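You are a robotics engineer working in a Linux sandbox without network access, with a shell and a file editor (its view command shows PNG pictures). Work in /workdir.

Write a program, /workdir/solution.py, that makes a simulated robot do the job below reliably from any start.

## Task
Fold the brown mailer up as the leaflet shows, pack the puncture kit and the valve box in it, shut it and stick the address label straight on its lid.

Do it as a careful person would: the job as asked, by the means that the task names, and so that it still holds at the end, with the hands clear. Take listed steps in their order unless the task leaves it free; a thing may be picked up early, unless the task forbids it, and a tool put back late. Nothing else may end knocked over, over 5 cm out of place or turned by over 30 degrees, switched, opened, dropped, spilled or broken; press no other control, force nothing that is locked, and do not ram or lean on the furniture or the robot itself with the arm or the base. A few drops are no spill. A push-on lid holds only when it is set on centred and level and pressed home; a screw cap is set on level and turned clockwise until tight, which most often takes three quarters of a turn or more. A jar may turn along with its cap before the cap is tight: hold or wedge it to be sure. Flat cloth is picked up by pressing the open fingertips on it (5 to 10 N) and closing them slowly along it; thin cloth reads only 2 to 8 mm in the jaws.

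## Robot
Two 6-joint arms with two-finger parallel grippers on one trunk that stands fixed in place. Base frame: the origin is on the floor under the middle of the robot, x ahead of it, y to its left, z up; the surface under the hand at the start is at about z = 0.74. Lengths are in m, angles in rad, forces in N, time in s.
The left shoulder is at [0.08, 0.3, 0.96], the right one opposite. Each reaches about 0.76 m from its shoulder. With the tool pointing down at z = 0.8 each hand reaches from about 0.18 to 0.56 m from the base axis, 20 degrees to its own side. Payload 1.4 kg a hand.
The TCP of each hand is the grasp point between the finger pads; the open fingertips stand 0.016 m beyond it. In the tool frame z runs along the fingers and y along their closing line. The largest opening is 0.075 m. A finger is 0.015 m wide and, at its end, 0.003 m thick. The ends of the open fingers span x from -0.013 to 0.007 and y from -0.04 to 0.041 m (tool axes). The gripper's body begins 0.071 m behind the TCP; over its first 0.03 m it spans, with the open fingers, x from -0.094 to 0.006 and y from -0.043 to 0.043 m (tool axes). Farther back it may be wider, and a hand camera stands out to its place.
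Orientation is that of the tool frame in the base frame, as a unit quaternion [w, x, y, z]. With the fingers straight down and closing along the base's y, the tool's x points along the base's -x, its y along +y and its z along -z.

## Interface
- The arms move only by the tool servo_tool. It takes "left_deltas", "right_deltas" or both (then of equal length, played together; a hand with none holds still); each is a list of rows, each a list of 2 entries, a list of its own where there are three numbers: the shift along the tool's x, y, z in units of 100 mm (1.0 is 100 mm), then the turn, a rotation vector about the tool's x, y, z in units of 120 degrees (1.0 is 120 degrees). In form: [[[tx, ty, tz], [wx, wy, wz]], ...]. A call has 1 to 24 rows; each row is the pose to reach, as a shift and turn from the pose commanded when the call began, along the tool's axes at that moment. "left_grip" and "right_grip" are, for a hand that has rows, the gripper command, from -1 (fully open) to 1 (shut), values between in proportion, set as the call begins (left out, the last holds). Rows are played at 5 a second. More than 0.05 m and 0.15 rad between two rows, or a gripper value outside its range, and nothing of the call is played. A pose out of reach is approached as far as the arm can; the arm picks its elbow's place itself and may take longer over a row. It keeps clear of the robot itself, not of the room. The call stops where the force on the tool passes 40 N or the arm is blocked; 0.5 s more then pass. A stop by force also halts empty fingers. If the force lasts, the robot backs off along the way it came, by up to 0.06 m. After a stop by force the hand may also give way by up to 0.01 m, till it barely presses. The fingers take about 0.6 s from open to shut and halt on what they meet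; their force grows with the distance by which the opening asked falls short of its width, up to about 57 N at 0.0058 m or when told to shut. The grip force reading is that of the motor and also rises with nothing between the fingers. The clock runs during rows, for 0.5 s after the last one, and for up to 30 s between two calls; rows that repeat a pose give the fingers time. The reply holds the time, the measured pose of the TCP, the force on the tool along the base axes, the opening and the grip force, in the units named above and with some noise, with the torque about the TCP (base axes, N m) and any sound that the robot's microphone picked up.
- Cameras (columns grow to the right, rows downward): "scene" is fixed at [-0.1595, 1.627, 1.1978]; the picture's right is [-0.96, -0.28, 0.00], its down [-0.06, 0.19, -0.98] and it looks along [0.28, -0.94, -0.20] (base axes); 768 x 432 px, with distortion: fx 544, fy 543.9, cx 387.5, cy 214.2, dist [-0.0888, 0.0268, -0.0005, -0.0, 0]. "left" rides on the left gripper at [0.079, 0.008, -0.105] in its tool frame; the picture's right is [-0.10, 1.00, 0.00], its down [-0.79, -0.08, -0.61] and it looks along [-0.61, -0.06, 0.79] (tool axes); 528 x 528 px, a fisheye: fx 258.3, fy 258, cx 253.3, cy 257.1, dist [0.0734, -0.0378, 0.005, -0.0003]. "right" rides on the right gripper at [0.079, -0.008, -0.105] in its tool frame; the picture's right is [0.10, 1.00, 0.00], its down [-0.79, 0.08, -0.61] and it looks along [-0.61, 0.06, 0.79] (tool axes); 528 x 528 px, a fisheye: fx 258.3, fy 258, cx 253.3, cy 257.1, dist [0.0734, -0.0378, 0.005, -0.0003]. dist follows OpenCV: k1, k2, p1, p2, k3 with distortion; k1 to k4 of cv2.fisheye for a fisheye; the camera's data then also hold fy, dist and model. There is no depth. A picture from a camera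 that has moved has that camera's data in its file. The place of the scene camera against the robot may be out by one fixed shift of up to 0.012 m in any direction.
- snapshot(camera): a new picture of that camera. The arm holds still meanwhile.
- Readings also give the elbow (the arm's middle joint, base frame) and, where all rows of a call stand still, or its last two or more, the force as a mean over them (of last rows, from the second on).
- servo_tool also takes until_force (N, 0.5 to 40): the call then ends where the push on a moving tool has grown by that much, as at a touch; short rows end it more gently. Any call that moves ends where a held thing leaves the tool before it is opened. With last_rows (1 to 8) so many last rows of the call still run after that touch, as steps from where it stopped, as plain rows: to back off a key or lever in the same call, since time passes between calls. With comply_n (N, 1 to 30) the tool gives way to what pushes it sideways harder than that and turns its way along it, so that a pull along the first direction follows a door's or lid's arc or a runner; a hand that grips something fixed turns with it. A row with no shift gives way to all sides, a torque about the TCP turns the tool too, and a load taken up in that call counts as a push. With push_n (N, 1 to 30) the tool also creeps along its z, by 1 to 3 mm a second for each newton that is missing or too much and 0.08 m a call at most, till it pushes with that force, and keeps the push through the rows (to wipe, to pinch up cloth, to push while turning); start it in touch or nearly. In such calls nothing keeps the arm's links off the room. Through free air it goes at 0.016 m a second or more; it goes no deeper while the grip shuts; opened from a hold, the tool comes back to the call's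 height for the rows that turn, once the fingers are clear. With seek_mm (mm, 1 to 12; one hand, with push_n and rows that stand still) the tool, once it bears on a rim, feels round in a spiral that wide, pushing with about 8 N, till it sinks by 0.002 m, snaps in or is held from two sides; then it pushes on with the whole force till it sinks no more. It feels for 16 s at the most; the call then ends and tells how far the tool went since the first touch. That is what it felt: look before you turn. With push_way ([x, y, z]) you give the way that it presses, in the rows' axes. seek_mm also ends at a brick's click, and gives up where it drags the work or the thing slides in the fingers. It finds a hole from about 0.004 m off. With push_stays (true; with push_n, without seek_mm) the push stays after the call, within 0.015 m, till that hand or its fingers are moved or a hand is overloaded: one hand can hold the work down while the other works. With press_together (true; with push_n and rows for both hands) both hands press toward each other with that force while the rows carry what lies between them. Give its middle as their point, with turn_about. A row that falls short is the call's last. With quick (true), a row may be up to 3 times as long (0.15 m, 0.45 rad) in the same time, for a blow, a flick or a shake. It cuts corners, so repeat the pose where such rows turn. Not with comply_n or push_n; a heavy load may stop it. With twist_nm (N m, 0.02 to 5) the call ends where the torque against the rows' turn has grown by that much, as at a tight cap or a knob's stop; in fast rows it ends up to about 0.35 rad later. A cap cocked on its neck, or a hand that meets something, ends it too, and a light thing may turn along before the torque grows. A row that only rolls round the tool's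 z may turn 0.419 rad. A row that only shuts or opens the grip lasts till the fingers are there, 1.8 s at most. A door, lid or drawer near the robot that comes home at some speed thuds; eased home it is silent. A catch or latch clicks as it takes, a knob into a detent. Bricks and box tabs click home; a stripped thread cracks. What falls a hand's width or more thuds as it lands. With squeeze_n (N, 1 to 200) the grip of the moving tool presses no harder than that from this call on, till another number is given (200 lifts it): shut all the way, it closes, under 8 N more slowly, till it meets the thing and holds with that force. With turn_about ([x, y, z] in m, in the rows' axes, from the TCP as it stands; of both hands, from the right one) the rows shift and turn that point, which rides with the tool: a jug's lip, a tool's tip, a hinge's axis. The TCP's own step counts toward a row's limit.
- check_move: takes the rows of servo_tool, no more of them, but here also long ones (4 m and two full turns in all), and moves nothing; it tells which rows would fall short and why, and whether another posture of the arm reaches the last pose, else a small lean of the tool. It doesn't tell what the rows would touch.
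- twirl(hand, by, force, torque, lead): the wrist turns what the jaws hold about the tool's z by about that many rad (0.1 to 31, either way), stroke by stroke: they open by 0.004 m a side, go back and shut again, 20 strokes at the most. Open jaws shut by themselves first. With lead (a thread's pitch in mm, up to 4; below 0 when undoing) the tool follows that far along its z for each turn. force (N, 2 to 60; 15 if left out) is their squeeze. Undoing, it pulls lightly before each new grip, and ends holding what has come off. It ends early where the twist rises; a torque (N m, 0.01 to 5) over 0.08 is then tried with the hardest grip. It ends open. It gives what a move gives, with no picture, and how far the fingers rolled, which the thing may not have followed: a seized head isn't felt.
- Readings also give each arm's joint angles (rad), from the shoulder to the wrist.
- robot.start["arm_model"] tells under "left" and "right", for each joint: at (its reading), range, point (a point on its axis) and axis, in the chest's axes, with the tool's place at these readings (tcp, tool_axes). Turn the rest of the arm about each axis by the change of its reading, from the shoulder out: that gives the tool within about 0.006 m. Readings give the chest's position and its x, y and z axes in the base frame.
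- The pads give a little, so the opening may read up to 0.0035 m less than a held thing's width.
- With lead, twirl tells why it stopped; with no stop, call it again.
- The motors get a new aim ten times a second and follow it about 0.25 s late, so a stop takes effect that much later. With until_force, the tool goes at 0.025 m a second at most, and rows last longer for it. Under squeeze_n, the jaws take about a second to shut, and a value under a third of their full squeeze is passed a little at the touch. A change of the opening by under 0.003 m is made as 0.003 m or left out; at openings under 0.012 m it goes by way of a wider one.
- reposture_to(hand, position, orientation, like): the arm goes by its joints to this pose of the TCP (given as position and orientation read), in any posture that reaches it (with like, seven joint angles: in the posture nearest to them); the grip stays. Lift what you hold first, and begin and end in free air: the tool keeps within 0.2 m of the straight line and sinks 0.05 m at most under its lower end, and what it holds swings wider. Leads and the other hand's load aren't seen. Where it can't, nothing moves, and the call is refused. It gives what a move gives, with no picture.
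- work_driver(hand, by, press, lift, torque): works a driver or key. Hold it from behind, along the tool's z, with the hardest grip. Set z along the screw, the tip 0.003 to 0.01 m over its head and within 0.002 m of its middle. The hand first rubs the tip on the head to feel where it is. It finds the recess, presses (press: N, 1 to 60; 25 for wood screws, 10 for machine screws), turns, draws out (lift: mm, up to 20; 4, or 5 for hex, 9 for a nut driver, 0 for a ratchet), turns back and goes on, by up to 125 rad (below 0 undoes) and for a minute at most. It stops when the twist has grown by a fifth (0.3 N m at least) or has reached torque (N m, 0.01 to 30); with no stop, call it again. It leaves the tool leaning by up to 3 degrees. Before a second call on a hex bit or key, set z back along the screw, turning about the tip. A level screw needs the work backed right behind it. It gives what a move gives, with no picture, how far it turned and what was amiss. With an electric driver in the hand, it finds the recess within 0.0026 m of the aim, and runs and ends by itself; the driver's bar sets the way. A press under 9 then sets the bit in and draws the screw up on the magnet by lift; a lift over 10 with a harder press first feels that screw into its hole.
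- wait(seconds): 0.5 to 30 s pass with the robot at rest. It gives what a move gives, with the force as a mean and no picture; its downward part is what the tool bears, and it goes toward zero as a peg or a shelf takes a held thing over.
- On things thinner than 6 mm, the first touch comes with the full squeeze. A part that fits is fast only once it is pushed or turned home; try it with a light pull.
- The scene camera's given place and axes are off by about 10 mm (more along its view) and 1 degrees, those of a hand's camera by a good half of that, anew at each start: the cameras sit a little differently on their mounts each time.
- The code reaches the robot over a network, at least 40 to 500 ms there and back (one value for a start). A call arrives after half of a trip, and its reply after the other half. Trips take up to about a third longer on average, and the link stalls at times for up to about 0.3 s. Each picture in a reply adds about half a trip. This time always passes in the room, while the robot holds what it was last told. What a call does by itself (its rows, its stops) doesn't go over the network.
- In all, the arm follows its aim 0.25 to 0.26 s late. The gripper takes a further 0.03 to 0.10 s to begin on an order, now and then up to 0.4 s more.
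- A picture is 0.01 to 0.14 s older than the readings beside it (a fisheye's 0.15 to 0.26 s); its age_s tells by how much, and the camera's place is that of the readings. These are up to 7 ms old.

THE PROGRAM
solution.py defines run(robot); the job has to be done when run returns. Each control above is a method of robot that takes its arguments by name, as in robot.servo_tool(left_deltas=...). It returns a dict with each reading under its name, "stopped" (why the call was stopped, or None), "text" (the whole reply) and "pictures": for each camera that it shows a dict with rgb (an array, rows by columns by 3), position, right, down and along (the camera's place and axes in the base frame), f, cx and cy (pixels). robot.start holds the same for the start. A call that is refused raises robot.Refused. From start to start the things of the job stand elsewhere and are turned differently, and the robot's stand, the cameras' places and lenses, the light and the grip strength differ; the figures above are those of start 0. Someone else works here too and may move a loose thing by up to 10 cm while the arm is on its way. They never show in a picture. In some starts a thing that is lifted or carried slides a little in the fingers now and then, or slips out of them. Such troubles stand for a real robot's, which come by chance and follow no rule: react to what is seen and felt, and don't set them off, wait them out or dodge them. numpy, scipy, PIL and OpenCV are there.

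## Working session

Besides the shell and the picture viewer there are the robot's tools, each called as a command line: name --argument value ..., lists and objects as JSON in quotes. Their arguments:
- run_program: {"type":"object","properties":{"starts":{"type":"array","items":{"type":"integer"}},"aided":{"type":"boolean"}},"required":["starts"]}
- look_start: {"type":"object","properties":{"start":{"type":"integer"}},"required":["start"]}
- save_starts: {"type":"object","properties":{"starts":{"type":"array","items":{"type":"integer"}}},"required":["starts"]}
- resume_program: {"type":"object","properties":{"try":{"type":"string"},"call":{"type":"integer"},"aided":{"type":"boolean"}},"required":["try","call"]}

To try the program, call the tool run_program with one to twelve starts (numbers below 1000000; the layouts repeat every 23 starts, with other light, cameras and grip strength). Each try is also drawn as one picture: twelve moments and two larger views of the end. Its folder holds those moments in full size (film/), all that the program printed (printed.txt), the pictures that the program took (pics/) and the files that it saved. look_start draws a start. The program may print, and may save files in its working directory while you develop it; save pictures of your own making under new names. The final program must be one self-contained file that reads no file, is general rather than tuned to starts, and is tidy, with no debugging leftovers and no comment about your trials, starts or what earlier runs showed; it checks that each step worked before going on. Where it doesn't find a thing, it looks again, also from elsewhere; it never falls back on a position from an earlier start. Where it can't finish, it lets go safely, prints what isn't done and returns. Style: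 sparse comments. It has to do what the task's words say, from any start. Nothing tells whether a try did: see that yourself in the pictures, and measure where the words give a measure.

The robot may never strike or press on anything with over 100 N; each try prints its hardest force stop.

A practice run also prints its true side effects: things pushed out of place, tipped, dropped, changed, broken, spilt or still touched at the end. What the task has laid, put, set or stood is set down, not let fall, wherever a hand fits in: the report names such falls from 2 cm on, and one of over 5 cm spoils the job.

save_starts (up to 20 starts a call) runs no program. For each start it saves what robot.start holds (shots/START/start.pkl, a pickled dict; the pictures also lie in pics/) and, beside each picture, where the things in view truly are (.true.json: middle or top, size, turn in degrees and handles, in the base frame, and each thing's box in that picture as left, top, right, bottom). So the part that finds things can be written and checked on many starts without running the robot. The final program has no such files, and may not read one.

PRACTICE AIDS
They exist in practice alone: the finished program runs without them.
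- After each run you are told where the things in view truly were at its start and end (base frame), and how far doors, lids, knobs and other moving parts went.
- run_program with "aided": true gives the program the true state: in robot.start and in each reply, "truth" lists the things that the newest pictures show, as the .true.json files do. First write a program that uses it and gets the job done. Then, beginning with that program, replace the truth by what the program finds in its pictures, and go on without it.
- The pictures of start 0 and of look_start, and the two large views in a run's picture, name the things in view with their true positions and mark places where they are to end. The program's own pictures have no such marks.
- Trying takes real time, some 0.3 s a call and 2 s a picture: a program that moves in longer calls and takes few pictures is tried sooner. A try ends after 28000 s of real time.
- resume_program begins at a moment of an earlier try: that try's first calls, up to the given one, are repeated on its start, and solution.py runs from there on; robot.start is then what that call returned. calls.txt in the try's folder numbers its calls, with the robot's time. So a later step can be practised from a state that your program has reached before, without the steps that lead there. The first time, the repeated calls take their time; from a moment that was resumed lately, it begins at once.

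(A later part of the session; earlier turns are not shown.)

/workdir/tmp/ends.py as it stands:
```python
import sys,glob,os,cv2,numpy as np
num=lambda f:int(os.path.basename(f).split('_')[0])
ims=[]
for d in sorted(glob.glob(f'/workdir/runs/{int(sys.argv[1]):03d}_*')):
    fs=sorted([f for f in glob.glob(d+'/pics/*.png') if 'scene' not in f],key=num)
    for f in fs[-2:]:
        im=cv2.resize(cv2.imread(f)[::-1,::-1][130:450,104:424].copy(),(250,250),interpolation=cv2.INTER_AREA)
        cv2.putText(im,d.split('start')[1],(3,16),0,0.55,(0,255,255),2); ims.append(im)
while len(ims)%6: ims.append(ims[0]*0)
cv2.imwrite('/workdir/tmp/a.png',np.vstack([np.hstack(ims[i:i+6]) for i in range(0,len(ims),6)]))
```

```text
truly, parts that move: brown mailer left inner wall turns from 90 (shut) to 0 (open) degrees: 0 at the start, 0 to 107 on the way, 95 at the end; brown mailer left front ear turns from 90 (shut) to 0 (open) degrees: -0 at the start, -8.1 to 149.2 on the way, 89.5 at the end; brown mailer left wall top turns from 90 (shut) to 0 (open) degrees: 0 at the start, 0 to 99.4 on the way, 84.2 at the end; brown mailer left outer wall turns from 90 (shut) to 0 (open) degrees: 0 at the start, 0 to 90.5 on the way, 89.5 at the end; brown mailer right front ear turns from 90 (shut) to 0 (open) degrees: -0 at the start, -8.1 to 167.1 on the way, 89.6 at the end; brown mailer front wall turns from 90 (shut) to 0 (open) degrees: 0 at the start, 0 to 138.5 on the way, 89.4 at the end; brown mailer left back ear turns from 90 (shut) to 0 (open) degrees: 0 at the start, -76.3 to 151.6 on the way, 89.5 at the end; brown mailer right outer wall turns from 90 (shut) to 0 (open) degrees: 0 at the start, 0 to 90.8 on the way, 89.5 at the end
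trying again: moved valve box
trying again: snag the side won't roll
trying again: snag the side won't roll
trying again: snag stopped in row 4 (right hand): the force on the tool passed its limit at 40 N (the readings are from after the stop); the commanded pose is now the measured one

start 151: the program ran to its end; ended at 2171 s after 869 calls; force stops 0; side effects: none; picture: runs/102_start151/film.png
truly, at the start (base frame, m): brown mailer middle [0.39, -0.017, 0.741], turned -42.0 degrees; puncture kit middle [0.247, 0.293, 0.748], turned 168.0 degrees; brown mailer inside top [0.393, -0.014, 0.743], turned -42.0 degrees; valve box middle [0.396, 0.38, 0.748], turned 95.0 degrees; address label middle [0.316, -0.325, 0.815], turned -114.0 degrees; brown mailer front wall middle [0.331, -0.083, 0.741], turned to 0.0 degrees (shut 90.0, open 0.0); brown mailer left back ear middle [0.368, 0.12, 0.741], turned to 0.0 degrees (shut 90.0, open 0.0); brown mailer left lid wing middle [0.44, 0.177, 0.741], turned to 0.0 degrees (shut 90.0, open 0.0); brown mailer left front ear middle [0.252, -0.012, 0.741], turned to -0.0 degrees (shut 90.0, open 0.0); brown mailer right front ear middle [0.412, -0.154, 0.741], turned to -0.0 degrees (shut 90.0, open 0.0); brown mailer left inner wall middle [0.261, 0.097, 0.741], turned to 0.0 degrees (shut 90.0, open 0.0); brown mailer left wall top middle [0.284, 0.077, 0.741], turned to 0.0 degrees (shut 90.0, open 0.0); brown mailer left outer wall middle [0.307, 0.057, 0.741], turned to 0.0 degrees (shut 90.0, open 0.0); brown mailer right outer wall middle [0.473, -0.091, 0.741], turned to 0.0 degrees (shut 90.0, open 0.0); brown mailer right wall top middle [0.496, -0.111, 0.741], turned to 0.0 degrees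 (shut 90.0, open 0.0); brown mailer back wall middle [0.449, 0.05, 0.741], turned to -0.0 degrees (shut 90.0, open 0.0)
truly, at the end (base frame, m): brown mailer middle [0.383, 0.036, 0.741], turned -76.0 degrees; address label middle [0.389, 0.017, 0.796], turned -76.0 degrees; label feeder middle [0.34, -0.335, 0.777], turned -114.0 degrees; brown mailer left wall top middle [0.364, 0.113, 0.797], turned to 84.3 degrees (shut 90.0, open 0.0); brown mailer left outer wall middle [0.363, 0.117, 0.769], turned to 89.5 degrees (shut 90.0, open 0.0); brown mailer left inner wall middle [0.365, 0.11, 0.77], turned to 94.9 degrees (shut 90.0, open 0.0); brown mailer left lid wing middle [0.366, 0.102, 0.774], turned to 99.8 degrees (shut 90.0, open 0.0); brown mailer lid middle [0.384, 0.036, 0.794], turned to 91.2 degrees (shut 90.0, open 0.0); brown mailer right wall top middle [0.403, -0.042, 0.796], turned to 92.7 degrees (shut 90.0, open 0.0); brown mailer front wall middle [0.324, 0.02, 0.769], turned to 89.4 degrees (shut 90.0, open 0.0); brown mailer tuck flap middle [0.326, 0.021, 0.768], turned to 88.3 degrees (shut 90.0, open 0.0); brown mailer back wall middle [0.443, 0.051, 0.769], turned to 91.0 degrees (shut 90.0, open 0.0); brown mailer right outer wall middle [0.404, -0.045, 0.769], turned to 89.5 degrees (shut 90.0, open 0.0); brown mailer right inner wall middle [0.402, -0.038, 0.769], turned to 86.6 degrees (shut 90.0, open 0.0); brown mailer right lid wing middle [0.4, -0.032, 0.774], turned to 96.6 degrees (shut 90.0, open 0.0); mailer leaflet middle [0.696, -0.331, 0.873], turned -106.0 degrees
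truly, parts that move: brown mailer front wall turns from 90 (shut) to 0 (open) degrees: 0 at the start, 0 to 135.9 on the way, 89.4 at the end; brown mailer left back ear turns from 90 (shut) to 0 (open) degrees: 0 at the start, -59.5 to 155.4 on the way, 89.5 at the end; brown mailer left lid wing turns from 90 (shut) to 0 (open) degrees: 0 at the start, 0 to 167.9 on the way, 99.8 at the end; brown mailer left front ear turns from 90 (shut) to 0 (open) degrees: -0 at the start, -2.9 to 153.2 on the way, 89.5 at the end; brown mailer right front ear turns from 90 (shut) to 0 (open) degrees: -0 at the start, -2.9 to 158 on the way, 89.5 at the end; brown mailer left inner wall turns from 90 (shut) to 0 (open) degrees: 0 at the start, 0 to 110 on the way, 94.9 at the end; brown mailer left wall top turns from 90 (shut) to 0 (open) degrees: 0 at the start, 0 to 99.5 on the way, 84.3 at the end; brown mailer left outer wall turns from 90 (shut) to 0 (open) degrees: 0 at the start, 0 to 90.5 on the way, 89.5 at the end
trying again: moved puncture kit
```

```bash
cd /workdir && cmp solution.py tmp/final_102.py && python3 tmp/ends.py 102; ls runs/102_start135; grep -n "no room\|class Pack\|def pack\|class \|^def " dev/p5_steps.py dev/p7_job.py dev/p4_plan.py
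```

```text
calls.txt
film
film.png
pics
printed.txt
solution.py
dev/p5_steps.py:5:class Side:
dev/p5_steps.py:19:def sides(out, alongs, pitches=(-20, -10, 0, 10, 20, 30)):
dev/p5_steps.py:23:def slack(key):
dev/p5_steps.py:27:def with_parts(name):
dev/p5_steps.py:31:class Press(Hold):
dev/p5_steps.py:49:class Pinch(Hold):
dev/p5_steps.py:100:def handle(states, force=0):
dev/p5_steps.py:105:def on_side_wall(states):
dev/p5_steps.py:109:class Slide:
dev/p5_steps.py:168:class Carry:
dev/p5_steps.py:190:class Prise(Step):
dev/p5_steps.py:227:def finger_skin():
dev/p5_steps.py:239:def spring_back(angle):
dev/p5_steps.py:243:def strain(ease):
dev/p5_steps.py:247:def easiest_paths(ease, turning):
dev/p5_steps.py:264:class Fold(Step):
dev/p5_steps.py:388:class Front(Fold):
dev/p5_steps.py:400:class Tilt(Fold):
dev/p5_steps.py:413:class Flatten(Step):
dev/p5_steps.py:433:class Back(Fold):
dev/p5_steps.py:444:class Ear(Fold):
dev/p5_steps.py:467:class Wing(Fold):
dev/p5_steps.py:479:class Unbend(Wing):
dev/p5_steps.py:486:class Roll(Step):
dev/p5_steps.py:567:class Seat(Step):
dev/p5_steps.py:590:class Move(Step):
dev/p5_steps.py:691:class Pack(Move):
dev/p5_steps.py:700:class Repack(Pack):
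dev/p5_steps.py:718:class Crease(Pinch):
dev/p5_steps.py:745:class Shut(Step):
dev/p5_steps.py:807:class Dab(Step):
dev/p5_steps.py:830:class Label(Step):
dev/p7_job.py:10:class Hands:
dev/p7_job.py:154:class Job(Hands):
dev/p7_job.py:271:            raise Snag(f"no room for the step '{title}'")
dev/p7_job.py:329:    def pack_boxes(self):
dev/p4_plan.py:13:def stacked(keys):
dev/p4_plan.py:17:def pick(keys, index):
dev/p4_plan.py:21:def placed(key, pose):
dev/p4_plan.py:27:def stylus(point, R, push=(0, 0, 0)):
dev/p4_plan.py:33:def bent(state, **angles):
dev/p4_plan.py:40:def local_shape(state):
dev/p4_plan.py:44:def from_card(centres, states, without=(), skip=0):
dev/p4_plan.py:52:def ease_at(room, arm, keys, pose):
dev/p4_plan.py:62:def links_from_card(centres, state, pose):
dev/p4_plan.py:66:class Step:
dev/p4_plan.py:128:class Either:
dev/p4_plan.py:138:class Hold(Step):
dev/p4_plan.py:155:def wrap(angle):
dev/p4_plan.py:159:def between(a, b, count):
dev/p4_plan.py:165:def travel(a, b):
dev/p4_plan.py:169:def lack_of_room(steps, room, pose, enough=np.inf):
dev/p4_plan.py:178:class Floor:
```

```bash
cd /workdir && cat dev/p7_job.py
```

```text
# ---------------------------------------------------------------- the job

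# Hand poses (x, y, z, heading, pitch) from which the table is seen, as for the left hand.
TOURS = (((0.27, 0.34, 0.97, 0, 0), (0.33, 0.33, 1.03, 0, 15), (0.42, 0.2, 1.04, -20, 35), (0.36, 0.05, 1.0, -35, 20)),
         ((0.28, 0.46, 0.94, 30, 0), (0.43, 0.42, 0.96, 10, 15), (0.45, 0.12, 0.96, -30, 25), (0.3, 0.14, 0.95, -40, 0)))


class Hands:
    """Moves and looks in the mailer's frame."""

    def __init__(self, robot):
        self.body = Body(robot)
        self.eyes = Eyes(self.body)
        self.room = Room(self.body, self.eyes)

    @property
    def state(self):
        return self.eyes.x[:STATE].copy()

    def look(self, arm, reaches=(12, 8, 5, 3, 3)):
        """Refine the belief by a picture, which is to show the mailer where it is believed."""
        view, before = self.room.set_off(self.eyes.view(arm)), self.state
        share = self.eyes.fit([view], reaches)
        report(self, share, [view])  # DEV
        if share < MATCH:
            belief = self.eyes.x.copy(), self.eyes.P.copy()
            self.eyes.search([view], before)
            share = self.eyes.fit([view], reaches[-3:])
            report(self, share, [view])  # DEV
            if share < MATCH + 0.15 or view.expected.sum() < 40:
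                self.eyes.adopt(*belief)
            elif travel(before[:3], self.state[:3]) > 0.02:
                raise Moved("mailer")
        return view

    def follow(self, arm, keys, speed, grip=None, **options):
        path = [(*placed(key, self.state), key.push @ rz(-self.state[2])) for key in keys]
        self.body.play({arm: path}, speed, {arm: 1 - 2 * keys[0].gap / WIDE if grip is None else grip}, **options)

    def bear(self, arm, keys, speed=0.05, most=20):
        """Follow the keys against a resistance, pushing harder or softer than they say as it turns out to need."""
        extra = 0
        for key in keys:
            force = np.clip(norm(key.push[0]) + extra, 0.01, most)
            self.follow(arm, [key._replace(push=key.push * force / norm(key.push[0]))], speed)
            extra = force + np.clip(0.8 * arm.shortfall(unit(arm.push[0])), -3, 3) - norm(key.push[0])
            log("    bear %.1f" % force)  # DEV

    def squeeze(self, arm, force, gap=0):
        """Shut the jaws; on something thin they may halt short of the force, and are then told more."""
        for limit in (force, 1.5 * force, 200):
            self.body.play({arm: [(*arm.aim, arm.push)]}, grips={arm: 1 - 2 * gap * MM / WIDE}, rest=8, squeeze_n=limit)
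            if gap or arm.squeeze > 0.6 * force or limit > force and arm.gap > 6 * MM:
                break

    def unclasp(self, arm, gap):
        arm.cargo = None
        self.body.play({arm: [(*arm.aim, arm.push)]}, grips={arm: 1 - 2 * gap * MM / WIDE}, rest=3, squeeze_n=200)

    def dwell(self, seconds):
        self.body.take(self.body.robot.wait(seconds=seconds))

    def approach(self, arm, key):
        """Bring the hand to a key in free air, and set it right by a look from there."""
        self.room.go(arm, *placed(key, self.state), key.gap)
        self.body.settle(arm)
        view = self.look(arm)
        self.follow(arm, [key], 0.03)
        self.body.settle(arm)
        return view

    def bring(self, arm, key, speed):
        """Take what the hand carries to a key over the mailer, even if that is moved meanwhile."""
        for _ in range(3):
            self.room.go(arm, *placed(key, self.state), speed=speed)
            self.body.settle(arm)
            with suppress(Moved):
                return self.look(arm)
        raise Moved("mailer")

    def park(self, arm):
        if norm(arm.aim[0] - self.room.home(arm)[0]) > 0.02:
            self.room.go(arm, *self.room.home(arm))
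        if arm.adrift:
            self.body.resync(arm)

    def leave(self, arm, by=20 * MM * UP):
        """Take the push off and draw the hand back, as far as there is room."""
        tip, R = arm.aim
        tips = tip + np.linspace(1, 0, 6)[:, None] * by
        q = inverse(arm.side, tips, R)
        room = np.minimum(leeway(q), (SHELF.distance(balls(arm.side, q, arm.gap)) - SHELF_MARGIN - RADII).min(-1))
        self.body.play({arm: [(tip, R), (tips[np.argmax(room >= min(room[-1], 0))], R)]}, 0.05)
        self.eyes.moved(2 * MM, 1)

    def tour(self, looks):
        views = []
        for arm in self.body.arms:
            self.park(self.room.other(arm))
            for x, y, z, heading, pitch in looks:
                pose = vec(x, y * arm.side, z), tool(heading * arm.side, pitch)
                if self.room.clearance(arm, inverse(arm.side, *pose), WIDE) > 0.03:
                    self.room.go(arm, *pose, WIDE, 0.2)
                    views.append(self.eyes.view(arm))
        return views

    def seek(self, name, find, views=()):
        """Find a thing in the views, or else in new ones."""
        found = find(views) if views else None
        for looks in TOURS[bool(views):]:
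            if found is None:
                found = find(self.tour(looks))
        if found is None:
            raise GiveUp(f"the {name} is nowhere to be seen")
        return found

    def lookout(self, arm, known):
        """The hand's pose from which a picture would add most to what is known, and what would then be known."""
        shape, view = self.eyes.shape, copy(self.eyes.lens[arm])
        middles = np.array([contour.mean(0) for contour in shape.contours])
        doubt = np.diag(self.eyes.P)[2:STATE - 1] + 1e-4
        target = (middles.mean(0) + doubt @ middles / doubt.sum()) / 2
        R = np.vstack([TILTS] * 3)
        tips = target - np.repeat((0.24, 0.3, 0.36), len(TILTS))[:, None] * R[..., 2] - R @ arm.mount[0]
        q = inverse(arm.side, tips, R)
        some = np.flatnonzero(leeway(q) > 0.1)
        options = [(-np.inf, self.room.home(arm), known)]
        for k in self.room.chance.permutation(some[self.room.clearance(arm, q[some], arm.gap) > 0.05])[:60]:
            view.p, view.R = tips[k] + R[k] @ arm.mount[0], R[k] @ arm.mount[1]
            then = known + self.eyes.telling(self.room.set_off(view, hide=False))
            worth = np.linalg.slogdet(np.eye(STATE) + self.eyes.P[:STATE, :STATE] @ then)[1]
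            options.append((worth - 0.4 * np.abs(q[k] - arm.q).max(), (tips[k], R[k]), then))
        return max(options, key=lambda option: option[0])[1:]

    def inspect(self, before):
        """Look the mailer over with both hands' cameras, from more places if need be; before is its state at the last time."""
        views, known = [], 0
        for attempt in range(3):
            for arm in sorted(self.body.arms, key=lambda arm: -norm(arm.aim[0] - self.room.home(arm)[0])):
                self.park(self.room.other(arm))
                pose, known = self.lookout(arm, known)
                self.room.go(arm, *pose, speed=0.18)
                views.append(self.room.set_off(self.eyes.view(arm)))
            share = self.eyes.recognise(views, before, wide=attempt > 0)
            sync(self, before, share)  # DEV
            if share > 0.7 - 0.07 * attempt:
                self.eyes.former = None
                return views
        raise GiveUp("the mailer doesn't look as it should")


class Job(Hands):
    def __init__(self, robot):
        super().__init__(robot)
        self.label, self.stuck, self.packed, self.not_set_down = None, None, {}, set()
        self.tries, self.done, self.angles, self.places = Counter(), set(), {}, {}
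        self.goal, self.shifts, self.snags = (None, None), 0, 0

    def find_mailer(self, views):
        for pose in blank_poses(views):
            self.eyes.moved(0.02, 5, pose)
            share = self.eyes.fit(views, (30, 22, 16, 10, 6, 4, 3))
            report(self, share)  # DEV
            if share > MATCH:
                return pose

    def survey(self):
        views = self.tour(TOURS[0])
        self.seek("mailer", self.find_mailer, views)
        self.room.table, leaflet = find_table(views, self.eyes.shape)
        if leaflet:
            self.room.blocks["leaflet"] = leaflet
        self.locate("label", views)
        for name in BOXES:
            self.locate(name, views)

    def spot_label(self, views):
        """The label on its feeder; once it has been taken up, it may be on the lid instead."""
        if self.tries["label label"]:
            self.stuck = label_on_lid(views, self.state)
        return find_label(views, self.room.table) if self.stuck is None else self.label

    def locate(self, name, views=()):
        if name == "label":
            self.label = label = self.seek(name, self.spot_label, views)
            self.room.blocks["feeder"] = Block(*label.centre[:2] + 0.016 * rz(label.yaw)[:2, 1], label.yaw, (0.125, 0.148, 0.08))
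        else:
            self.room.blocks[name] = self.seek(name, partial(find_box, name=name, table=self.room.table), views)

    def calibrate(self):
        """Look at the flat blank from close by, with the hands turned this way and that."""
        for arm in self.body.arms[::-1]:
            self.park(self.room.other(arm))
            side, middle = vec(1, arm.side, 1), self.eyes.shape.at("base", 0, 40)
            for offset, turn in (((0.05, 0.08, 0.1), (-70, 15, 0)), ((0, 0.05, 0.09), (20, 20, -20)), ((0, 0.02, 0.05), (-40, 20, 0))):
                R = tool(*turn * vec(arm.side, 1, arm.side))
                tips = np.linspace(middle + side * offset, side * (0.4, 0.2, TABLE + offset[2]), 20)
                q = inverse(arm.side, tips, np.array([R] * 20))
                fine = (leeway(q) > 0.1) & (self.room.clearance(arm, q, 0.0) > 0.02)
                if fine.any():
                    self.room.go(arm, tips[fine.argmax()], R, 0.0)
                    self.look(arm, (20, 14, 8, 5, 3, 3))

    def put_aside(self, name, floor, way):
        """Set a box down where it is farthest out of the way, and easy to take up later."""
        block, others = self.room.blocks[name], self.room.without(name).blocks.values()
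        spots = []
        for x, y in product(np.arange(0.28, 0.58, 0.025), np.arange(0.3, 0.54, 0.025)):
            spot = Block(x, y, np.arctan2(y - 0.3, x), 2 * block.half)
            outline = spot.outline()
            ease = min(floor.distance(way, outline).min() - 0.02, self.room.on_table(outline).min() - 0.01,
                       *[other.distance(outline).min() - 0.02 for other in others])
            cost = 0.03 * max(0.48 - y, 0) + 0.06 * max(abs(x - 0.42) - 0.06, 0) + 0.5 * max(0.015 - ease, 0)
            if ease > 0:
                spots.append(Move.spot(self.state, *spot.pose, cost))
        spots.sort(key=lambda spot: spot[2])
        for grips in (Move.PLAIN, Move.AWKWARD) if spots else ():
            plan = Move(self.state, name, block, spots[:16], Move.LIFT, grips).best(self.room, self.state)
            log("PLAN aside", name, len(spots), "%.1f" % (plan.score * 1e3), plan.way and plan.way[1:])  # DEV
            if plan.score > (6 if grips is Move.PLAIN else -3) * MM:
                plan.step.perform(self, *plan[2:])
                return True
        return False

    def shift(self, way):
        """Take the mailer as far along the way as one grip allows."""
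        kind = Carry if self.eyes.angle("front") > 60 > self.eyes.angle("lid") else Slide
        options = []
        for share in (1, 0.7, 0.5, 0.35, 0.2):
            options.append(kind(self.room, self.state, way[:max(int(share * len(way)), 2)]))
            if options[-1].score > 0.014:
                break
        best = max(options, key=lambda option: option.score + 0.01 * travel(way[0], option.poses[-1]))
        log("PLAN", kind.__name__, "%.1f" % (best.score * 1e3), way[0] * (1e3, 1e3, deg(1)), best.poses[-1] * (1e3, 1e3, deg(1)), len(best.poses), len(way))  # DEV
        if best.score > 0:
            best.do(self)
        return best.score > 0

    def make_room(self, steps):
        """Shift the mailer, or a box that is in its way, if that gives the steps room that they lack."""
        step, (title, goal) = steps[0], self.goal
        self.shifts += 1
        if self.shifts > 8 or lack_of_room(steps, self.room, self.state, 5 * MM) <= (4 if title == step.title else 2) * MM:
            return False
        floor = Floor(self.room.without(*BOXES), self.state)
        if title != step.title or travel(floor.start, goal) < 0.008:
            goal = floor.place_for(steps)
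        self.goal = step.title, goal
        way = floor.way_to(goal) if travel(floor.start, goal) > 0.008 else floor.start[None]
        gaps = {name: floor.distance(way, self.room.blocks[name].outline()).min() for name in BOXES if name not in self.packed}
        lack, without_boxes = (lack_of_room(steps, room, way[-1]) for room in (self.room, floor.room))
        reach = 0.07 if lack > max(without_boxes, 0) + 3 * MM else 0.02 if len(way) > 1 else 0
        in_the_way = [name for name in sorted(gaps, key=gaps.get) if gaps[name] < reach]
        if not in_the_way and isinstance(step, Pack) and lack > 4 * MM:
            in_the_way, self.goal = list(gaps), (None, None)
        if in_the_way:
            return any(self.put_aside(name, floor, way) for name in in_the_way)
        return len(way) > 1 and self.shift(way)

    def perform(self, step):
        plan, self.goal, self.shifts = step.best(self.room, self.state), (None, None), 0
        title, step = step.title, plan.step
        self.tries[title] += 1
        self.places[title] = self.state[:3]
        log("PLAN", type(step).__name__, step.name, "%.1f" % (plan.score * 1e3), plan.arm and plan.arm.name, describe(plan))  # DEV
        if self.tries[title] > 6:
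            raise GiveUp(f"the step '{title}' doesn't come off")
        if plan.score < -5 * MM:
            raise Snag(f"no room for the step '{title}'")
        clicks = self.body.clicks
        try:
            step.perform(self, *plan[2:])
        except Snag:
            for name in step.after:
                self.eyes.loosen(name, 30)
            raise
        finally:
            if self.body.clicks > clicks and isinstance(step, (Roll, Seat)):
                self.eyes.fix("front", "back", *[name + step.name[-2:] for name in ("outer", "top", "inner", "front_ear", "back_ear")])
        self.done.add(title)
        self.angles[title] = step.angle

    def overbend(self, title, angle, rest, most):
        """How far to bend a crease so that it springs back to rest: further, if the last time left it a little short."""
        short = rest - self.eyes.angle(title.split()[1])
        return min(self.angles.get(title, angle) + (title in self.done and 0 < short < 25) * min(short / 0.6, 12), most)

    def rolled(self, end):
        outer, top, inner = (self.eyes.angle(name + end) for name in ("outer", "top", "inner"))
        return outer > 78 and outer + top + inner > 250

    def fold_walls(self):
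        state, angle, bend = self.state, self.eyes.angle, self.overbend
        if angle("back") < 24 or angle("front") < 7:
            prised = bent(state, front=max(10, angle("front")))
            tilted = bent(prised, back=max(35, angle("back")))
            return ([Prise(state, bend("prise front", 28, 11, 45))] * int(angle("front") < 7)
                    + [Tilt(prised, bend("tilt back", 82, 34, 90))] * int(angle("back") < 24)
                    + [Front(tilted, 140), Back(bent(tilted, front=82), 155)])
        if angle("front") < 60 and max(angle("front_ear_l"), angle("front_ear_r")) < 30:
            return [Front(state, bend("front front", 140, 80, 155))]
        if angle("back") < 88 - 3 * self.tries["back back"] and max(angle("back_ear_l"), angle("back_ear_r")) < 30:
            return [Back(state, bend("back back", 155, 90, 164))]
        for name in ("front_ear_l", "front_ear_r", "back_ear_l", "back_ear_r"):
            if angle(name) < 75:
                return [Ear(state, name, bend("ear " + name, 150, 88, 160))]

    def roll_sides(self):
        state, lid, back = self.state, self.eyes.angle("lid"), self.eyes.angle("back")
        for end, other in (("_r", "_l"), ("_l", "_r")):
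            if not self.rolled(end):
                # The side has to pass in front of the lid's wing, and over the back wall's ear.
                if self.eyes.angle("wing" + end) > 12 + 4 * self.tries["unbend wing" + end]:
                    return [Unbend(state, "wing" + end)]
                if lid > 3 + 2 * (self.tries["pinch tuck"] - self.tries["roll inner" + end]):
                    return [Pinch([state], "tuck", [(x, 256) for x in (-20, 0, 20)], wall="lid", angle=-12)]
                allowed = 2 * self.tries["pinch back_ear_r"]
                if not 84 - allowed < back < 93.5 - lid + allowed and not self.rolled(other):
                    return [Either(*[Pinch([state], "back_ear" + e, [(s * 110, 82), (s * 118, 82)], wall="back", angle=92 - max(lid, 0) if back < 88 else 85)
                                     for s, e in ((1, "_r"), (-1, "_l"))])]
                return [Roll(state, end)]
            if "seat top" + end not in self.done:
                return [Seat(state, end)]
            if "top" + end not in self.eyes.fixed and self.tries["roll inner" + end] < 4:
                return [Roll(state, end)]

    def pack_boxes(self):
        for name in [name for name in BOXES if name not in self.packed]:
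            block = self.room.blocks[name]
            x, y, _ = rz(-self.state[2]) @ (block.centre - self.eyes.shape.t[0]) / MM
            free = np.clip(next((taken - np.sign(taken) * 58 for taken in self.packed.values()), 29), -36, 36)
            if abs(x) > 55 or abs(y) > 40:
                return [Pack(self.state, name, block, free)]
            if name in self.not_set_down and self.tries["repack " + name] < 3:
                step = Repack(self.state, name, block, free)
                if step.best(self.room, self.state).score > 0:
                    return [step]
            self.packed[name] = x
            del self.room.blocks[name]

    def shut_lid(self):
        state, angle = self.state, self.eyes.angle
        if angle("lid") < 30:
            for name in ("wing_r", "wing_l"):
                if angle(name) < 91 - 2 * self.tries["wing " + name]:
                    return [Wing(state, name, self.overbend("wing " + name, 158, 95, 164))]
            if angle("tuck") < 35:
                return [Crease(state, 92)]
        if angle("lid") < 72:
            return [Shut(state), Label(bent(state, lid=90, tuck=90), self.label)]
        if "dab lid" not in self.done or angle("lid") < 84 - 3 * self.tries["dab lid"]:
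            return [Dab(state, "lid", [(0, -45)], 10, 70)]

    def stick_label(self):
        if self.stuck is None:
            return [Label(self.state, self.label)]
        if "dab label" not in self.done:
            x, y, yaw = self.stuck
            return [Dab(self.state, "label", [np.clip((x, y) + along * polar(deg(yaw) + 90), -50, 50) for along in (48, 29, 10, -10, -29, -48)], 8, 44)]

    def next_steps(self):
        """The leaflet's next step by how the mailer lies now, followed by others that are to have room in the same place."""
        if self.eyes.angle("rock") > 8:
            return [Flatten(self.state)]
        sides_up = self.rolled("_r") or self.rolled("_l")
        return (not sides_up and self.fold_walls()) or self.roll_sides() or self.pack_boxes() or self.shut_lid() or self.stick_label()

    def take_stock(self, before):
        """See how the mailer and the boxes lie."""
        for name in NAMES[1:]:
            hidden = name in ("tuck", "wing_r", "wing_l") and self.eyes.angle("lid") > 80
            self.eyes.loosen(name, 0.5 if hidden else 6 if self.eyes.angle(name) > 5 else 2)
        views = self.inspect(before)
        for name in BOXES:
            if name not in self.packed:
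                seen = find_box(views, name, self.room.table)
                if name not in self.room.blocks or seen and norm(seen.centre - self.room.blocks[name].centre) > 0.008:
                    self.locate(name, views)
        if self.tries["label label"] and self.stuck is None:
            self.stuck = label_on_lid(views, self.state)

    def let_go(self):
        """Put back what the hands carry, open them where they are, and draw them back."""
        for arm in sorted(self.body.arms, key=lambda arm: arm not in self.body.first_out):
            if arm.cargo is not None:
                self.dwell(1.5)
            if arm.cargo is not None and arm.gap > 0.035:
                tip, R = arm.taken
                self.room.go(arm, tip + 0.02 * UP, R)
                self.body.play({arm: [(tip, R, wrench(-2 * UP))]}, 0.03)
                self.unclasp(arm, 75)
            if norm(arm.aim[0] - self.room.home(arm)[0]) > 0.02:
                gap, holding = arm.gap / MM, MM < arm.gap < 0.02 or arm.cargo is not None
                self.unclasp(arm, gap + 20 * holding)
                if holding or self.room.clearance(arm, inverse(arm.side, *arm.aim), arm.gap) < 0.01:
                    self.leave(arm, -(0.065 if gap > 1 else 0.035) * arm.aim[1][:, 2])
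            self.park(arm)

    def recover(self, snag):
        print("trying again:", type(snag).__name__.lower(), snag)
        log("SNAG", type(snag).__name__, snag)  # DEV
        self.snags += not isinstance(snag, Moved)
        self.let_go()
        if isinstance(snag, Missing):
            self.room.blocks.pop(str(snag), None)
            self.locate(str(snag))

    def persist(self, action, snag=None):
        for _ in range(5):
            try:
                if snag:
                    self.recover(snag)
                return action()
            except Snag as another:
                snag = another
        raise GiveUp(f"the arms can't get on ({snag})")

    def advance(self):
        """Take one step on; False when none is left."""
        before, steps, snag = self.state, self.next_steps(), None
        if not steps:
            return False
        tries = self.tries[steps[0].title]
        self.room.whim = min(0.15 * (self.snags + tries), 0.9)
        self.room.shunned = self.places[steps[0].title] if tries in (3, 5) else None
        steps[0].need += 2 * MM * min(self.snags, 4)
        try:
            if not self.make_room(steps):
                self.perform(steps[0])
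            self.snags = 0
        except Snag as trouble:
            snag = trouble
        self.persist(partial(self.take_stock, before), snag)
        return True

    def undone(self):
        parts = {"the mailer isn't folded": self.rolled("_r") and self.rolled("_l"),
                 **{f"the {name} isn't packed": name in self.packed for name in BOXES},
                 "the lid isn't shut": "dab lid" in self.done and self.eyes.angle("lid") >= 72,
                 "the label isn't stuck on straight": "dab label" in self.done and abs(self.stuck[2]) < rad(5)}
        return [part for part, done in parts.items() if not done]
```

View /workdir/tmp/a.png

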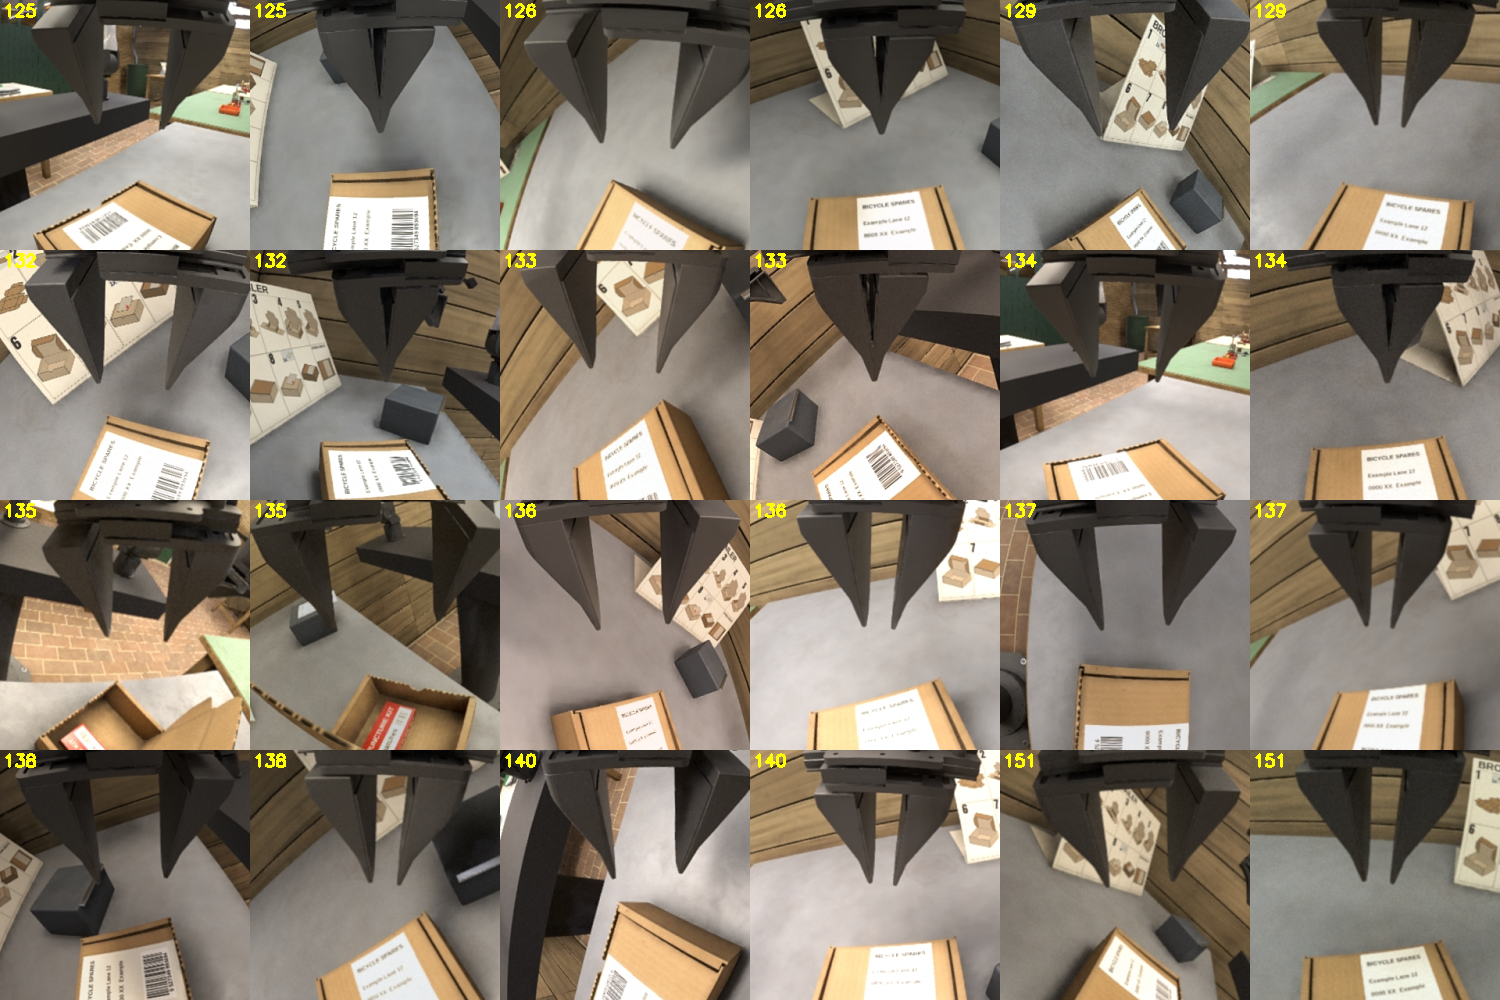

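```bash
cd /workdir && ls -l --time-style=full-iso runs/102_*/film.png runs/102_start125/solution.py | awk '{print $7,$9}'; sed -n 590,718p dev/p5_steps.py; sed -n 60,290p dev/p4_plan.py
```

```text
00:00:00.000000000 runs/102_start125/film.png
13:06:45.427372041 runs/102_start125/solution.py
00:00:00.000000000 runs/102_start126/film.png
00:00:00.000000000 runs/102_start129/film.png
00:00:00.000000000 runs/102_start132/film.png
00:00:00.000000000 runs/102_start133/film.png
00:00:00.000000000 runs/102_start134/film.png
00:00:00.000000000 runs/102_start135/film.png
00:00:00.000000000 runs/102_start136/film.png
00:00:00.000000000 runs/102_start137/film.png
00:00:00.000000000 runs/102_start138/film.png
00:00:00.000000000 runs/102_start140/film.png
00:00:00.000000000 runs/102_start151/film.png
class Move(Step):
    """A small box is taken by its long sides and set down at one of the spots (centre, axes, cost), given in the mailer's frame."""
    need, LIFT, OVER = 0.008, 19, 50
    # The hand's pitch, how far off the box's middle it grips (mm), and by how much its jaws are askew.
    PLAIN, AWKWARD = list(product((-15, 0, 15, 30), (0, -12), [0])), list(product((-30, -15, 0, 15), (-22, 0, 22), (-20, 0, 20)))

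    def __init__(self, state, name, block, spots, height, grips):
        self.name, self.block, self.height = name, block, height
        self.lying = self.spot(state, *block.pose)
        ways = [Grip(spot, flip, *grip) for spot, flip, grip in product(spots, (0, 180), grips)]
        keys = stacked([stacked([self.at_start(way, self.OVER), self.at_start(way), self.at_end(way, height), self.at_end(way, wider=8)]) for way in ways])
        room = 6 * MM + 2 * from_card(hand_balls(*keys[:3]), [state], skip=3).min(1)
        costs = [way.spot[2] + 1e-4 * abs(way.along) + 4e-4 * abs(way.skew) for way in ways]
        self.offer(ways, keys, [state] * 4, np.minimum(room, 0.03) - costs, len(ways))

    @staticmethod
    def spot(state, x, y, yaw, cost=0):
        return rz(-state[2]) @ vec(x - state[0], y - state[1], 8 * MM), rz(yaw - state[2]), cost

    def key(self, way, centre, R, gap, push=0):
        tip = centre + R @ vec(way.along, 0, 6 * np.sin(rad(abs(way.pitch))) - 6) * MM
        return Key(tip, R @ tool(way.skew, way.pitch), gap, wrench(-push * UP))

    def at_start(self, way, lift=0):
        return self.key(way, self.lying[0] + lift * MM * UP, self.lying[1] @ rz(rad(way.flip)), WIDE)

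    def at_end(self, way, lift=0, wider=0, push=0):
        centre, R, _ = way.spot
        return self.key(way, centre + lift * MM * (UP - R[:, 0] / 5), R, 2 * self.block.half[1] + wider * MM, push)

    def frames(self, pose):
        """Wherever the mailer might be put, the box stays where it is."""
        return np.array([self.states[0][:3]] * 2 + [pose[:3]] * 2)

    def best(self, room, pose, least=-1):
        return super().best(room.without(self.name), pose, least)

    def sight(self, job, view, within=0.03):
        """Find the box in a view from close by; it is to be where it is believed."""
        block, believed = find_box([view], self.name, job.room.table), job.room.blocks[self.name]
        if block is None:
            raise Missing(self.name)
        block.yaw = believed.yaw + wrap(2 * (block.yaw - believed.yaw)) / 2
        job.room.blocks[self.name] = block
        log("  sight", self.name, (block.pose - believed.pose) * (1e3, 1e3, deg(1)))  # DEV
        if travel(block.pose, believed.pose) > within:
            raise Moved(self.name)
        self.block, self.lying = block, self.spot(job.state, *block.pose)

    def in_hand(self, job, arm, way, gripped):
        """The way, corrected for where along the jaws the box now sits; gripped is the view when they shut on it."""
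        view, block = job.eyes.view(arm, cargo=True), copy(self.block)
        view.p, view.R = gripped.p, gripped.R
        share = block.trace(view, box_colour(view, self.name), 0.05, (20, 12, 8, 5, 3), 2 * MM)
        slid = (block.centre - self.block.centre) @ rz(self.block.yaw + rad(way.flip))[:, 0] / MM
        log("  in hand", share, slid)  # DEV
        self.check_grip(arm, way)
        return way._replace(along=way.along - slid * (share > 0.5))

    def check_grip(self, arm, way):
        if not -7 < (arm.gap - 2 * self.block.half[1]) / MM < 7 + abs(way.skew) / 2:
            raise Missing(self.name)

    def reach(self, job, arm, way):
        """Bring the open jaws down round the box, once it is seen to lie still and to leave them room."""
        planned = self.block.pose
        self.sight(job, job.approach(arm, self.at_start(way, self.OVER)))
        self.sight(job, job.eyes.view(arm), 0.012)
        low = self.at_start(way, 10)
        clearance = job.room.without(self.name).clearance(arm, inverse(arm.side, *placed(low, job.state)), low.gap)
        if travel(planned, self.block.pose) > 0.008 and clearance < 0:
            raise Moved(self.name)
        for lift in (30, 15, 0):
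            job.follow(arm, [self.at_start(way, lift)], 0.04)
            job.body.settle(arm)
            if norm(arm.tip - arm.aim[0]) > 7 * MM:
                job.follow(arm, [self.at_start(way, self.OVER)], 0.04)
                raise Snag(f"something is in the way of the {self.name}")

    def do(self, job, arm, way, seat):
        self.reach(job, arm, way)
        job.squeeze(arm, 9)
        self.check_grip(arm, way)
        gripped = job.eyes.view(arm)
        arm.cargo, arm.taken = (job.room.blocks.pop(self.name).frame() - arm.aim[0]) @ arm.aim[1], arm.aim
        job.not_set_down.add(self.name)
        job.follow(arm, [self.at_start(way, self.LIFT)], 0.04, 1)
        job.bring(arm, self.at_end(way, self.height), 0.14)
        way = self.in_hand(job, arm, way, gripped)
        job.follow(arm, [self.at_end(way, self.height - 5)], 0.03, 1)
        job.body.settle(arm, within=1.5 * MM)
        job.follow(arm, [self.at_end(way, 10), self.at_end(way, push=2)], 0.04, 1)
        job.unclasp(arm, arm.gap / MM + 9)
        job.not_set_down.remove(self.name)
        centre, R = placed(Key(*way.spot[:2], 0, 0), job.state)
        job.room.blocks[self.name] = Block(*centre[:2], np.arctan2(R[1, 0], R[0, 0]), 2 * self.block.half)
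        job.follow(arm, [self.at_end(way, max(self.height, 50), 9)], 0.05)
        job.unclasp(arm, 75)
        self.sight(job, job.eyes.view(arm))


class Pack(Move):
    """A box goes into one half of the mailer, the hand leaning off the side wall and the lid."""
    spots = [(0.42, 0.08, -90)]

    def __init__(self, state, name, block, x):
        spot = vec(x, 6, 15) * MM, rz(np.pi / 2) @ rx(rad(-10 * np.sign(x))), 0
        super().__init__(state, name, block, [spot], 80, product((20, 25, 30, 35), (0, -12), [0]))


class Repack(Pack):
    """A box that has fallen into the mailer is lifted again and set down properly."""
    need, LIFT, OVER = 0, 80, 80

    def at_start(self, way, lift=0):
        centre, R, _ = self.lying
        R = ry(rad(-10 * np.sign(centre[0]))) @ R @ rz(rad(way.flip))
        inward = max(-6 * MM - centre[1], 0) * lift / self.OVER
        return self.key(way, centre + vec(0, inward, (lift + 3) * MM), R, WIDE if lift >= self.OVER else 2 * self.block.half[1] + 10 * MM)

    def sight(self, job, view, within=None):
        """The front wall may hide the box's near end, so its outline is followed from where it is believed."""
        self.block = job.room.blocks[self.name]
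        self.block.trace(view, box_colour(view, self.name), 0.05, (8, 5, 3))
        self.lying = self.spot(job.state, *self.block.pose)
        log("  sight", self.lying[0] * 1e3, self.block.pose * (1e3, 1e3, deg(1)))  # DEV


class Crease(Pinch):


def links_from_card(centres, state, pose):
    return (card_distance(Shape(np.r_[pose[:3], state[3:]]), centres[..., LINK, :]) - RADII[LINK]).min(-1)


class Step:
    """One piece of work: the ways to go about it, the keys of each, and how the other hand may hold the mailer."""
    hold, angle, after = None, None, {}
    # The room that it wants, and poses of the mailer (x, y, yaw in degrees) near which it tends to have it.
    need, spots = 0.016, [(0.42, 0.04, -90)]

    @property
    def title(self):
        return f"{type(self).__name__.lower()} {self.name}"

    def offer(self, ways, keys, states, merit, choices=60):
        """Keep the ways for which the mailer itself leaves most room; each key goes with a state of the mailer."""
        best = np.argsort(-merit)[:min(choices, (merit > 0).sum() + 1)]
        self.ways, self.keys, self.states, self.merit = [ways[k] for k in best], pick(keys, best), states, merit[best]

    def frames(self, pose):
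        return pose

    def ease(self, room, arm, keys, pose):
        ease, centres, as_told = ease_at(room, arm, keys, self.frames(pose))
        links = [links_from_card(centres[:, k], state, pose) for k, state in enumerate(self.states)]
        return np.minimum(ease, np.transpose(links)), as_told

    def candidates(self, room, arm, pose):
        ease, centres = self.ease(room, arm, self.keys, pose)
        return [(min(e, ENOUGH, m) + 0.1 * (min(e, 0.05) + m), arm, *rest)
                for e, m, *rest in zip(ease.min(1), self.merit, self.ways, centres)]

    def headroom(self, pose):
        """The room that the card itself has to swing in under the robot's shelf."""
        points = np.vstack([contour for state in self.states for contour in Shape(np.r_[pose[:3], state[3:]]).contours])
        return SHELF.distance(points).min() - 0.035

    def best(self, room, pose, least=-1):
        """The plan with most room; below least, its score is only an upper bound."""
        found = [way for arm in room.body.arms for way in self.candidates(room, arm, pose)]
        best, seats, headroom = Plan(-1, self, None, None, None), {}, self.headroom(pose)
        for score, arm, way, worker in sorted([(room.swayed(f[0]), *f[1:]) for f in found], key=lambda f: -f[0])[:10]:
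            score, seat = min(score, headroom), None
            if self.hold and score > max(best.score, least):
                if arm not in seats:
                    seats[arm] = self.hold.seats(room, room.other(arm), pose, self.states[::2])
                some, ease, centres = seats[arm]
                ease = room.swayed(np.min([ease] + [apart(centres, pose) for pose in worker], 0))
                seat = self.hold.ways[some[ease.argmax()]]
                score = min(score, min(ease.max(), ENOUGH) + 0.2 * ease.max())
            if score > best.score:
                best = Plan(score, self, arm, way, seat)
        return best

    def perform(self, job, arm, way, seat):
        holder = job.room.other(arm)
        job.park(arm if self.hold else holder)
        if self.hold:
            self.hold.take(job, holder, seat)
        self.do(job, arm, way, seat)
        job.eyes.expect(10, **self.after)
        if self.hold:
            job.park(arm)
            self.hold.release(job, holder, seat)


class Either:
    """Steps that do the same; whichever has most room is taken."""

    def __init__(self, *steps):
        self.steps, self.title, self.need, self.spots = steps, steps[0].title, steps[0].need, steps[0].spots

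    def best(self, room, pose, least=-1):
        return max((step.best(room, pose, least) for step in self.steps), key=lambda plan: plan.score)


class Hold(Step):
    """Ways for a hand to keep the mailer in place; the last key of each is the one that is held."""

    def seats(self, room, arm, pose, states):
        ease, centres, as_told = ease_at(room, arm, self.keys, pose)
        ease = np.minimum(ease.min(1), self.merit)
        some = np.argsort(-ease)[:250]
        links = [links_from_card(centres[some, -1], state, pose) for state in states]
        return some, np.min([ease[some]] + links, 0), as_told[some, -1]


# ---------------------------------------------------------------- where to put the mailer

GRID = np.stack(np.meshgrid(np.arange(0.27, 0.64, 0.015), np.arange(-0.245, 0.36, 0.015), rad(np.arange(-180, 180, 7.5)),
                            indexing="ij"), -1)


def wrap(angle):
    return (angle + np.pi) % (2 * np.pi) - np.pi


def between(a, b, count):
    step = b - a
    step[2] = wrap(step[2])
    return a + np.linspace(0, 1, count)[:, None] * step


def travel(a, b):
    return norm((b - a)[..., :2]) + 0.15 * np.abs(wrap((b - a)[..., 2]))


def lack_of_room(steps, room, pose, enough=np.inf):
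    """By how much the tightest of the steps falls short; the reckoning ends once that passes enough."""
    lack = -np.inf if room.shunned is None else 0.01 - travel(room.shunned, pose[:3]) / 6
    for step in steps:
        if lack < enough:
            lack = max(lack, step.need - step.best(room, pose, step.need - enough).score)
    return lack


class Floor:
    """The poses to which the mailer, folded as it is, can be slid without meeting anything."""

    def __init__(self, room, state):
        self.room, self.start = room, state[:3]
        shape, outside = local_shape(state), np.ones((400, 400), np.uint8)
        for R, t, outline in zip(shape.R, shape.t, OUTLINES):
            cv2.fillConvexPoly(outside, np.int32(np.round((outline @ R[:2, :2].T + t[:2]) / (2 * MM) + 200)), 0)
        self.field = cv2.distanceTransform(outside, cv2.DIST_L2, 5) * 2 * MM
        self.feet = vec(*product((-0.083, 0.083), (-0.062, 0.062), [0]), shape.at("back", 0, 116) * vec(1, 1, 0))
        self.things = np.vstack([block.outline() for block in room.blocks.values()] + [vec(0.1, 0, 0)])
        self.poses = np.vstack([GRID.reshape(-1, 3), self.start])
        clear = np.concatenate([self.clearance(part) for part in np.array_split(self.poses, 20)])
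        index = np.arange(len(self.poses) - 1).reshape(GRID.shape[:3])
        near = np.flatnonzero(travel(self.start, self.poses) < 0.03)
        pairs = [(index[1:], index[:-1]), (index[:, 1:], index[:, :-1]), (index, np.roll(index, 1, 2)),
                 (near, np.full_like(near, len(self.poses) - 1))]
        a, b = (np.concatenate([pair[k].ravel() for pair in pairs]) for k in (0, 1))
        tight = np.minimum(clear[a], clear[b])
        a, b, tight = (v[tight > min(0.012, clear[-1] - 2 * MM)] for v in (a, b, tight))
        cost = (travel(self.poses[a], self.poses[b]) + 1e-6) * (1 + 200 * np.maximum(0.025 - tight, 0))
        self.cost, self.before = dijkstra(coo_matrix((cost, (a, b)), (len(clear),) * 2), False, len(clear) - 1, True)
        self.cost[:-1][clear[:-1] < 0.014] = np.inf

    def distance(self, poses, points):
        """From the card, with the mailer at each pose, to the nearest of the points."""
        local = (points - poses[..., None, :]) @ rz(poses[..., 2])
        cells = np.clip(np.round(local[..., :2] / (2 * MM) + 200).astype(int), 0, 399)
        return self.field[cells[..., 1], cells[..., 0]].min(-1)

    def clearance(self, poses):
        feet = self.feet @ rz(-poses[..., 2]) + poses[..., None, :]
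        return np.minimum(self.distance(poses, self.things), self.room.on_table(feet).min(-1) + 0.01)

    def way_to(self, goal):
        """Poses along a way to the goal, in as few straight slides as may be."""
        stops = [np.where(np.isfinite(self.cost), travel(goal, self.poses), np.inf).argmin()]
        while self.before[stops[-1]] >= 0:
            stops.append(self.before[stops[-1]])
        stops, way = self.poses[stops], [self.start]
        while len(stops) > 1:
            for k, stop in enumerate(stops[:-1]):
                leg = between(way[-1], stop, int(travel(way[-1], stop) / 0.008) + 2)
                if self.clearance(leg).min() > min(self.clearance(stops[k:]).min(), 0.025) - 3 * MM:
                    break
            way, stops = way + list(leg[1:]), stops[:k + 1]
        return np.array(way)

    def place_for(self, steps):
        """A pose at which the steps have room, or the roomiest found; poses near one that fails are tried late."""
        spots = np.array(steps[0].spots) * (1, 1, rad(1))
        doubt = 0.3 * self.cost + travel(self.poses[:, None], spots).min(1) + 0.15 * self.room.whim * self.room.chance.random(len(self.cost))
        best = lack_of_room(steps, self.room, self.start) - 2 * MM, self.start
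        for tries in range(150):
            k = doubt.argmin()
            if best[0] <= max(tries - 25, 0) * 0.08 * MM or not np.isfinite(doubt[k]):
                break
            lack = lack_of_room(steps, self.room, self.poses[k], best[0])
            log("    try", self.poses[k] * (1e3, 1e3, deg(1)), "lack %.1f" % (lack * 1e3))  # DEV
            if lack < max(best[0] - MM, 1e-9):
                best = lack, self.poses[k]
            doubt += (0.02 + 5 * min(lack, 0.02)) * np.exp(-(travel(self.poses, self.poses[k]) / 0.05) ** 2)
        return best[1]
```

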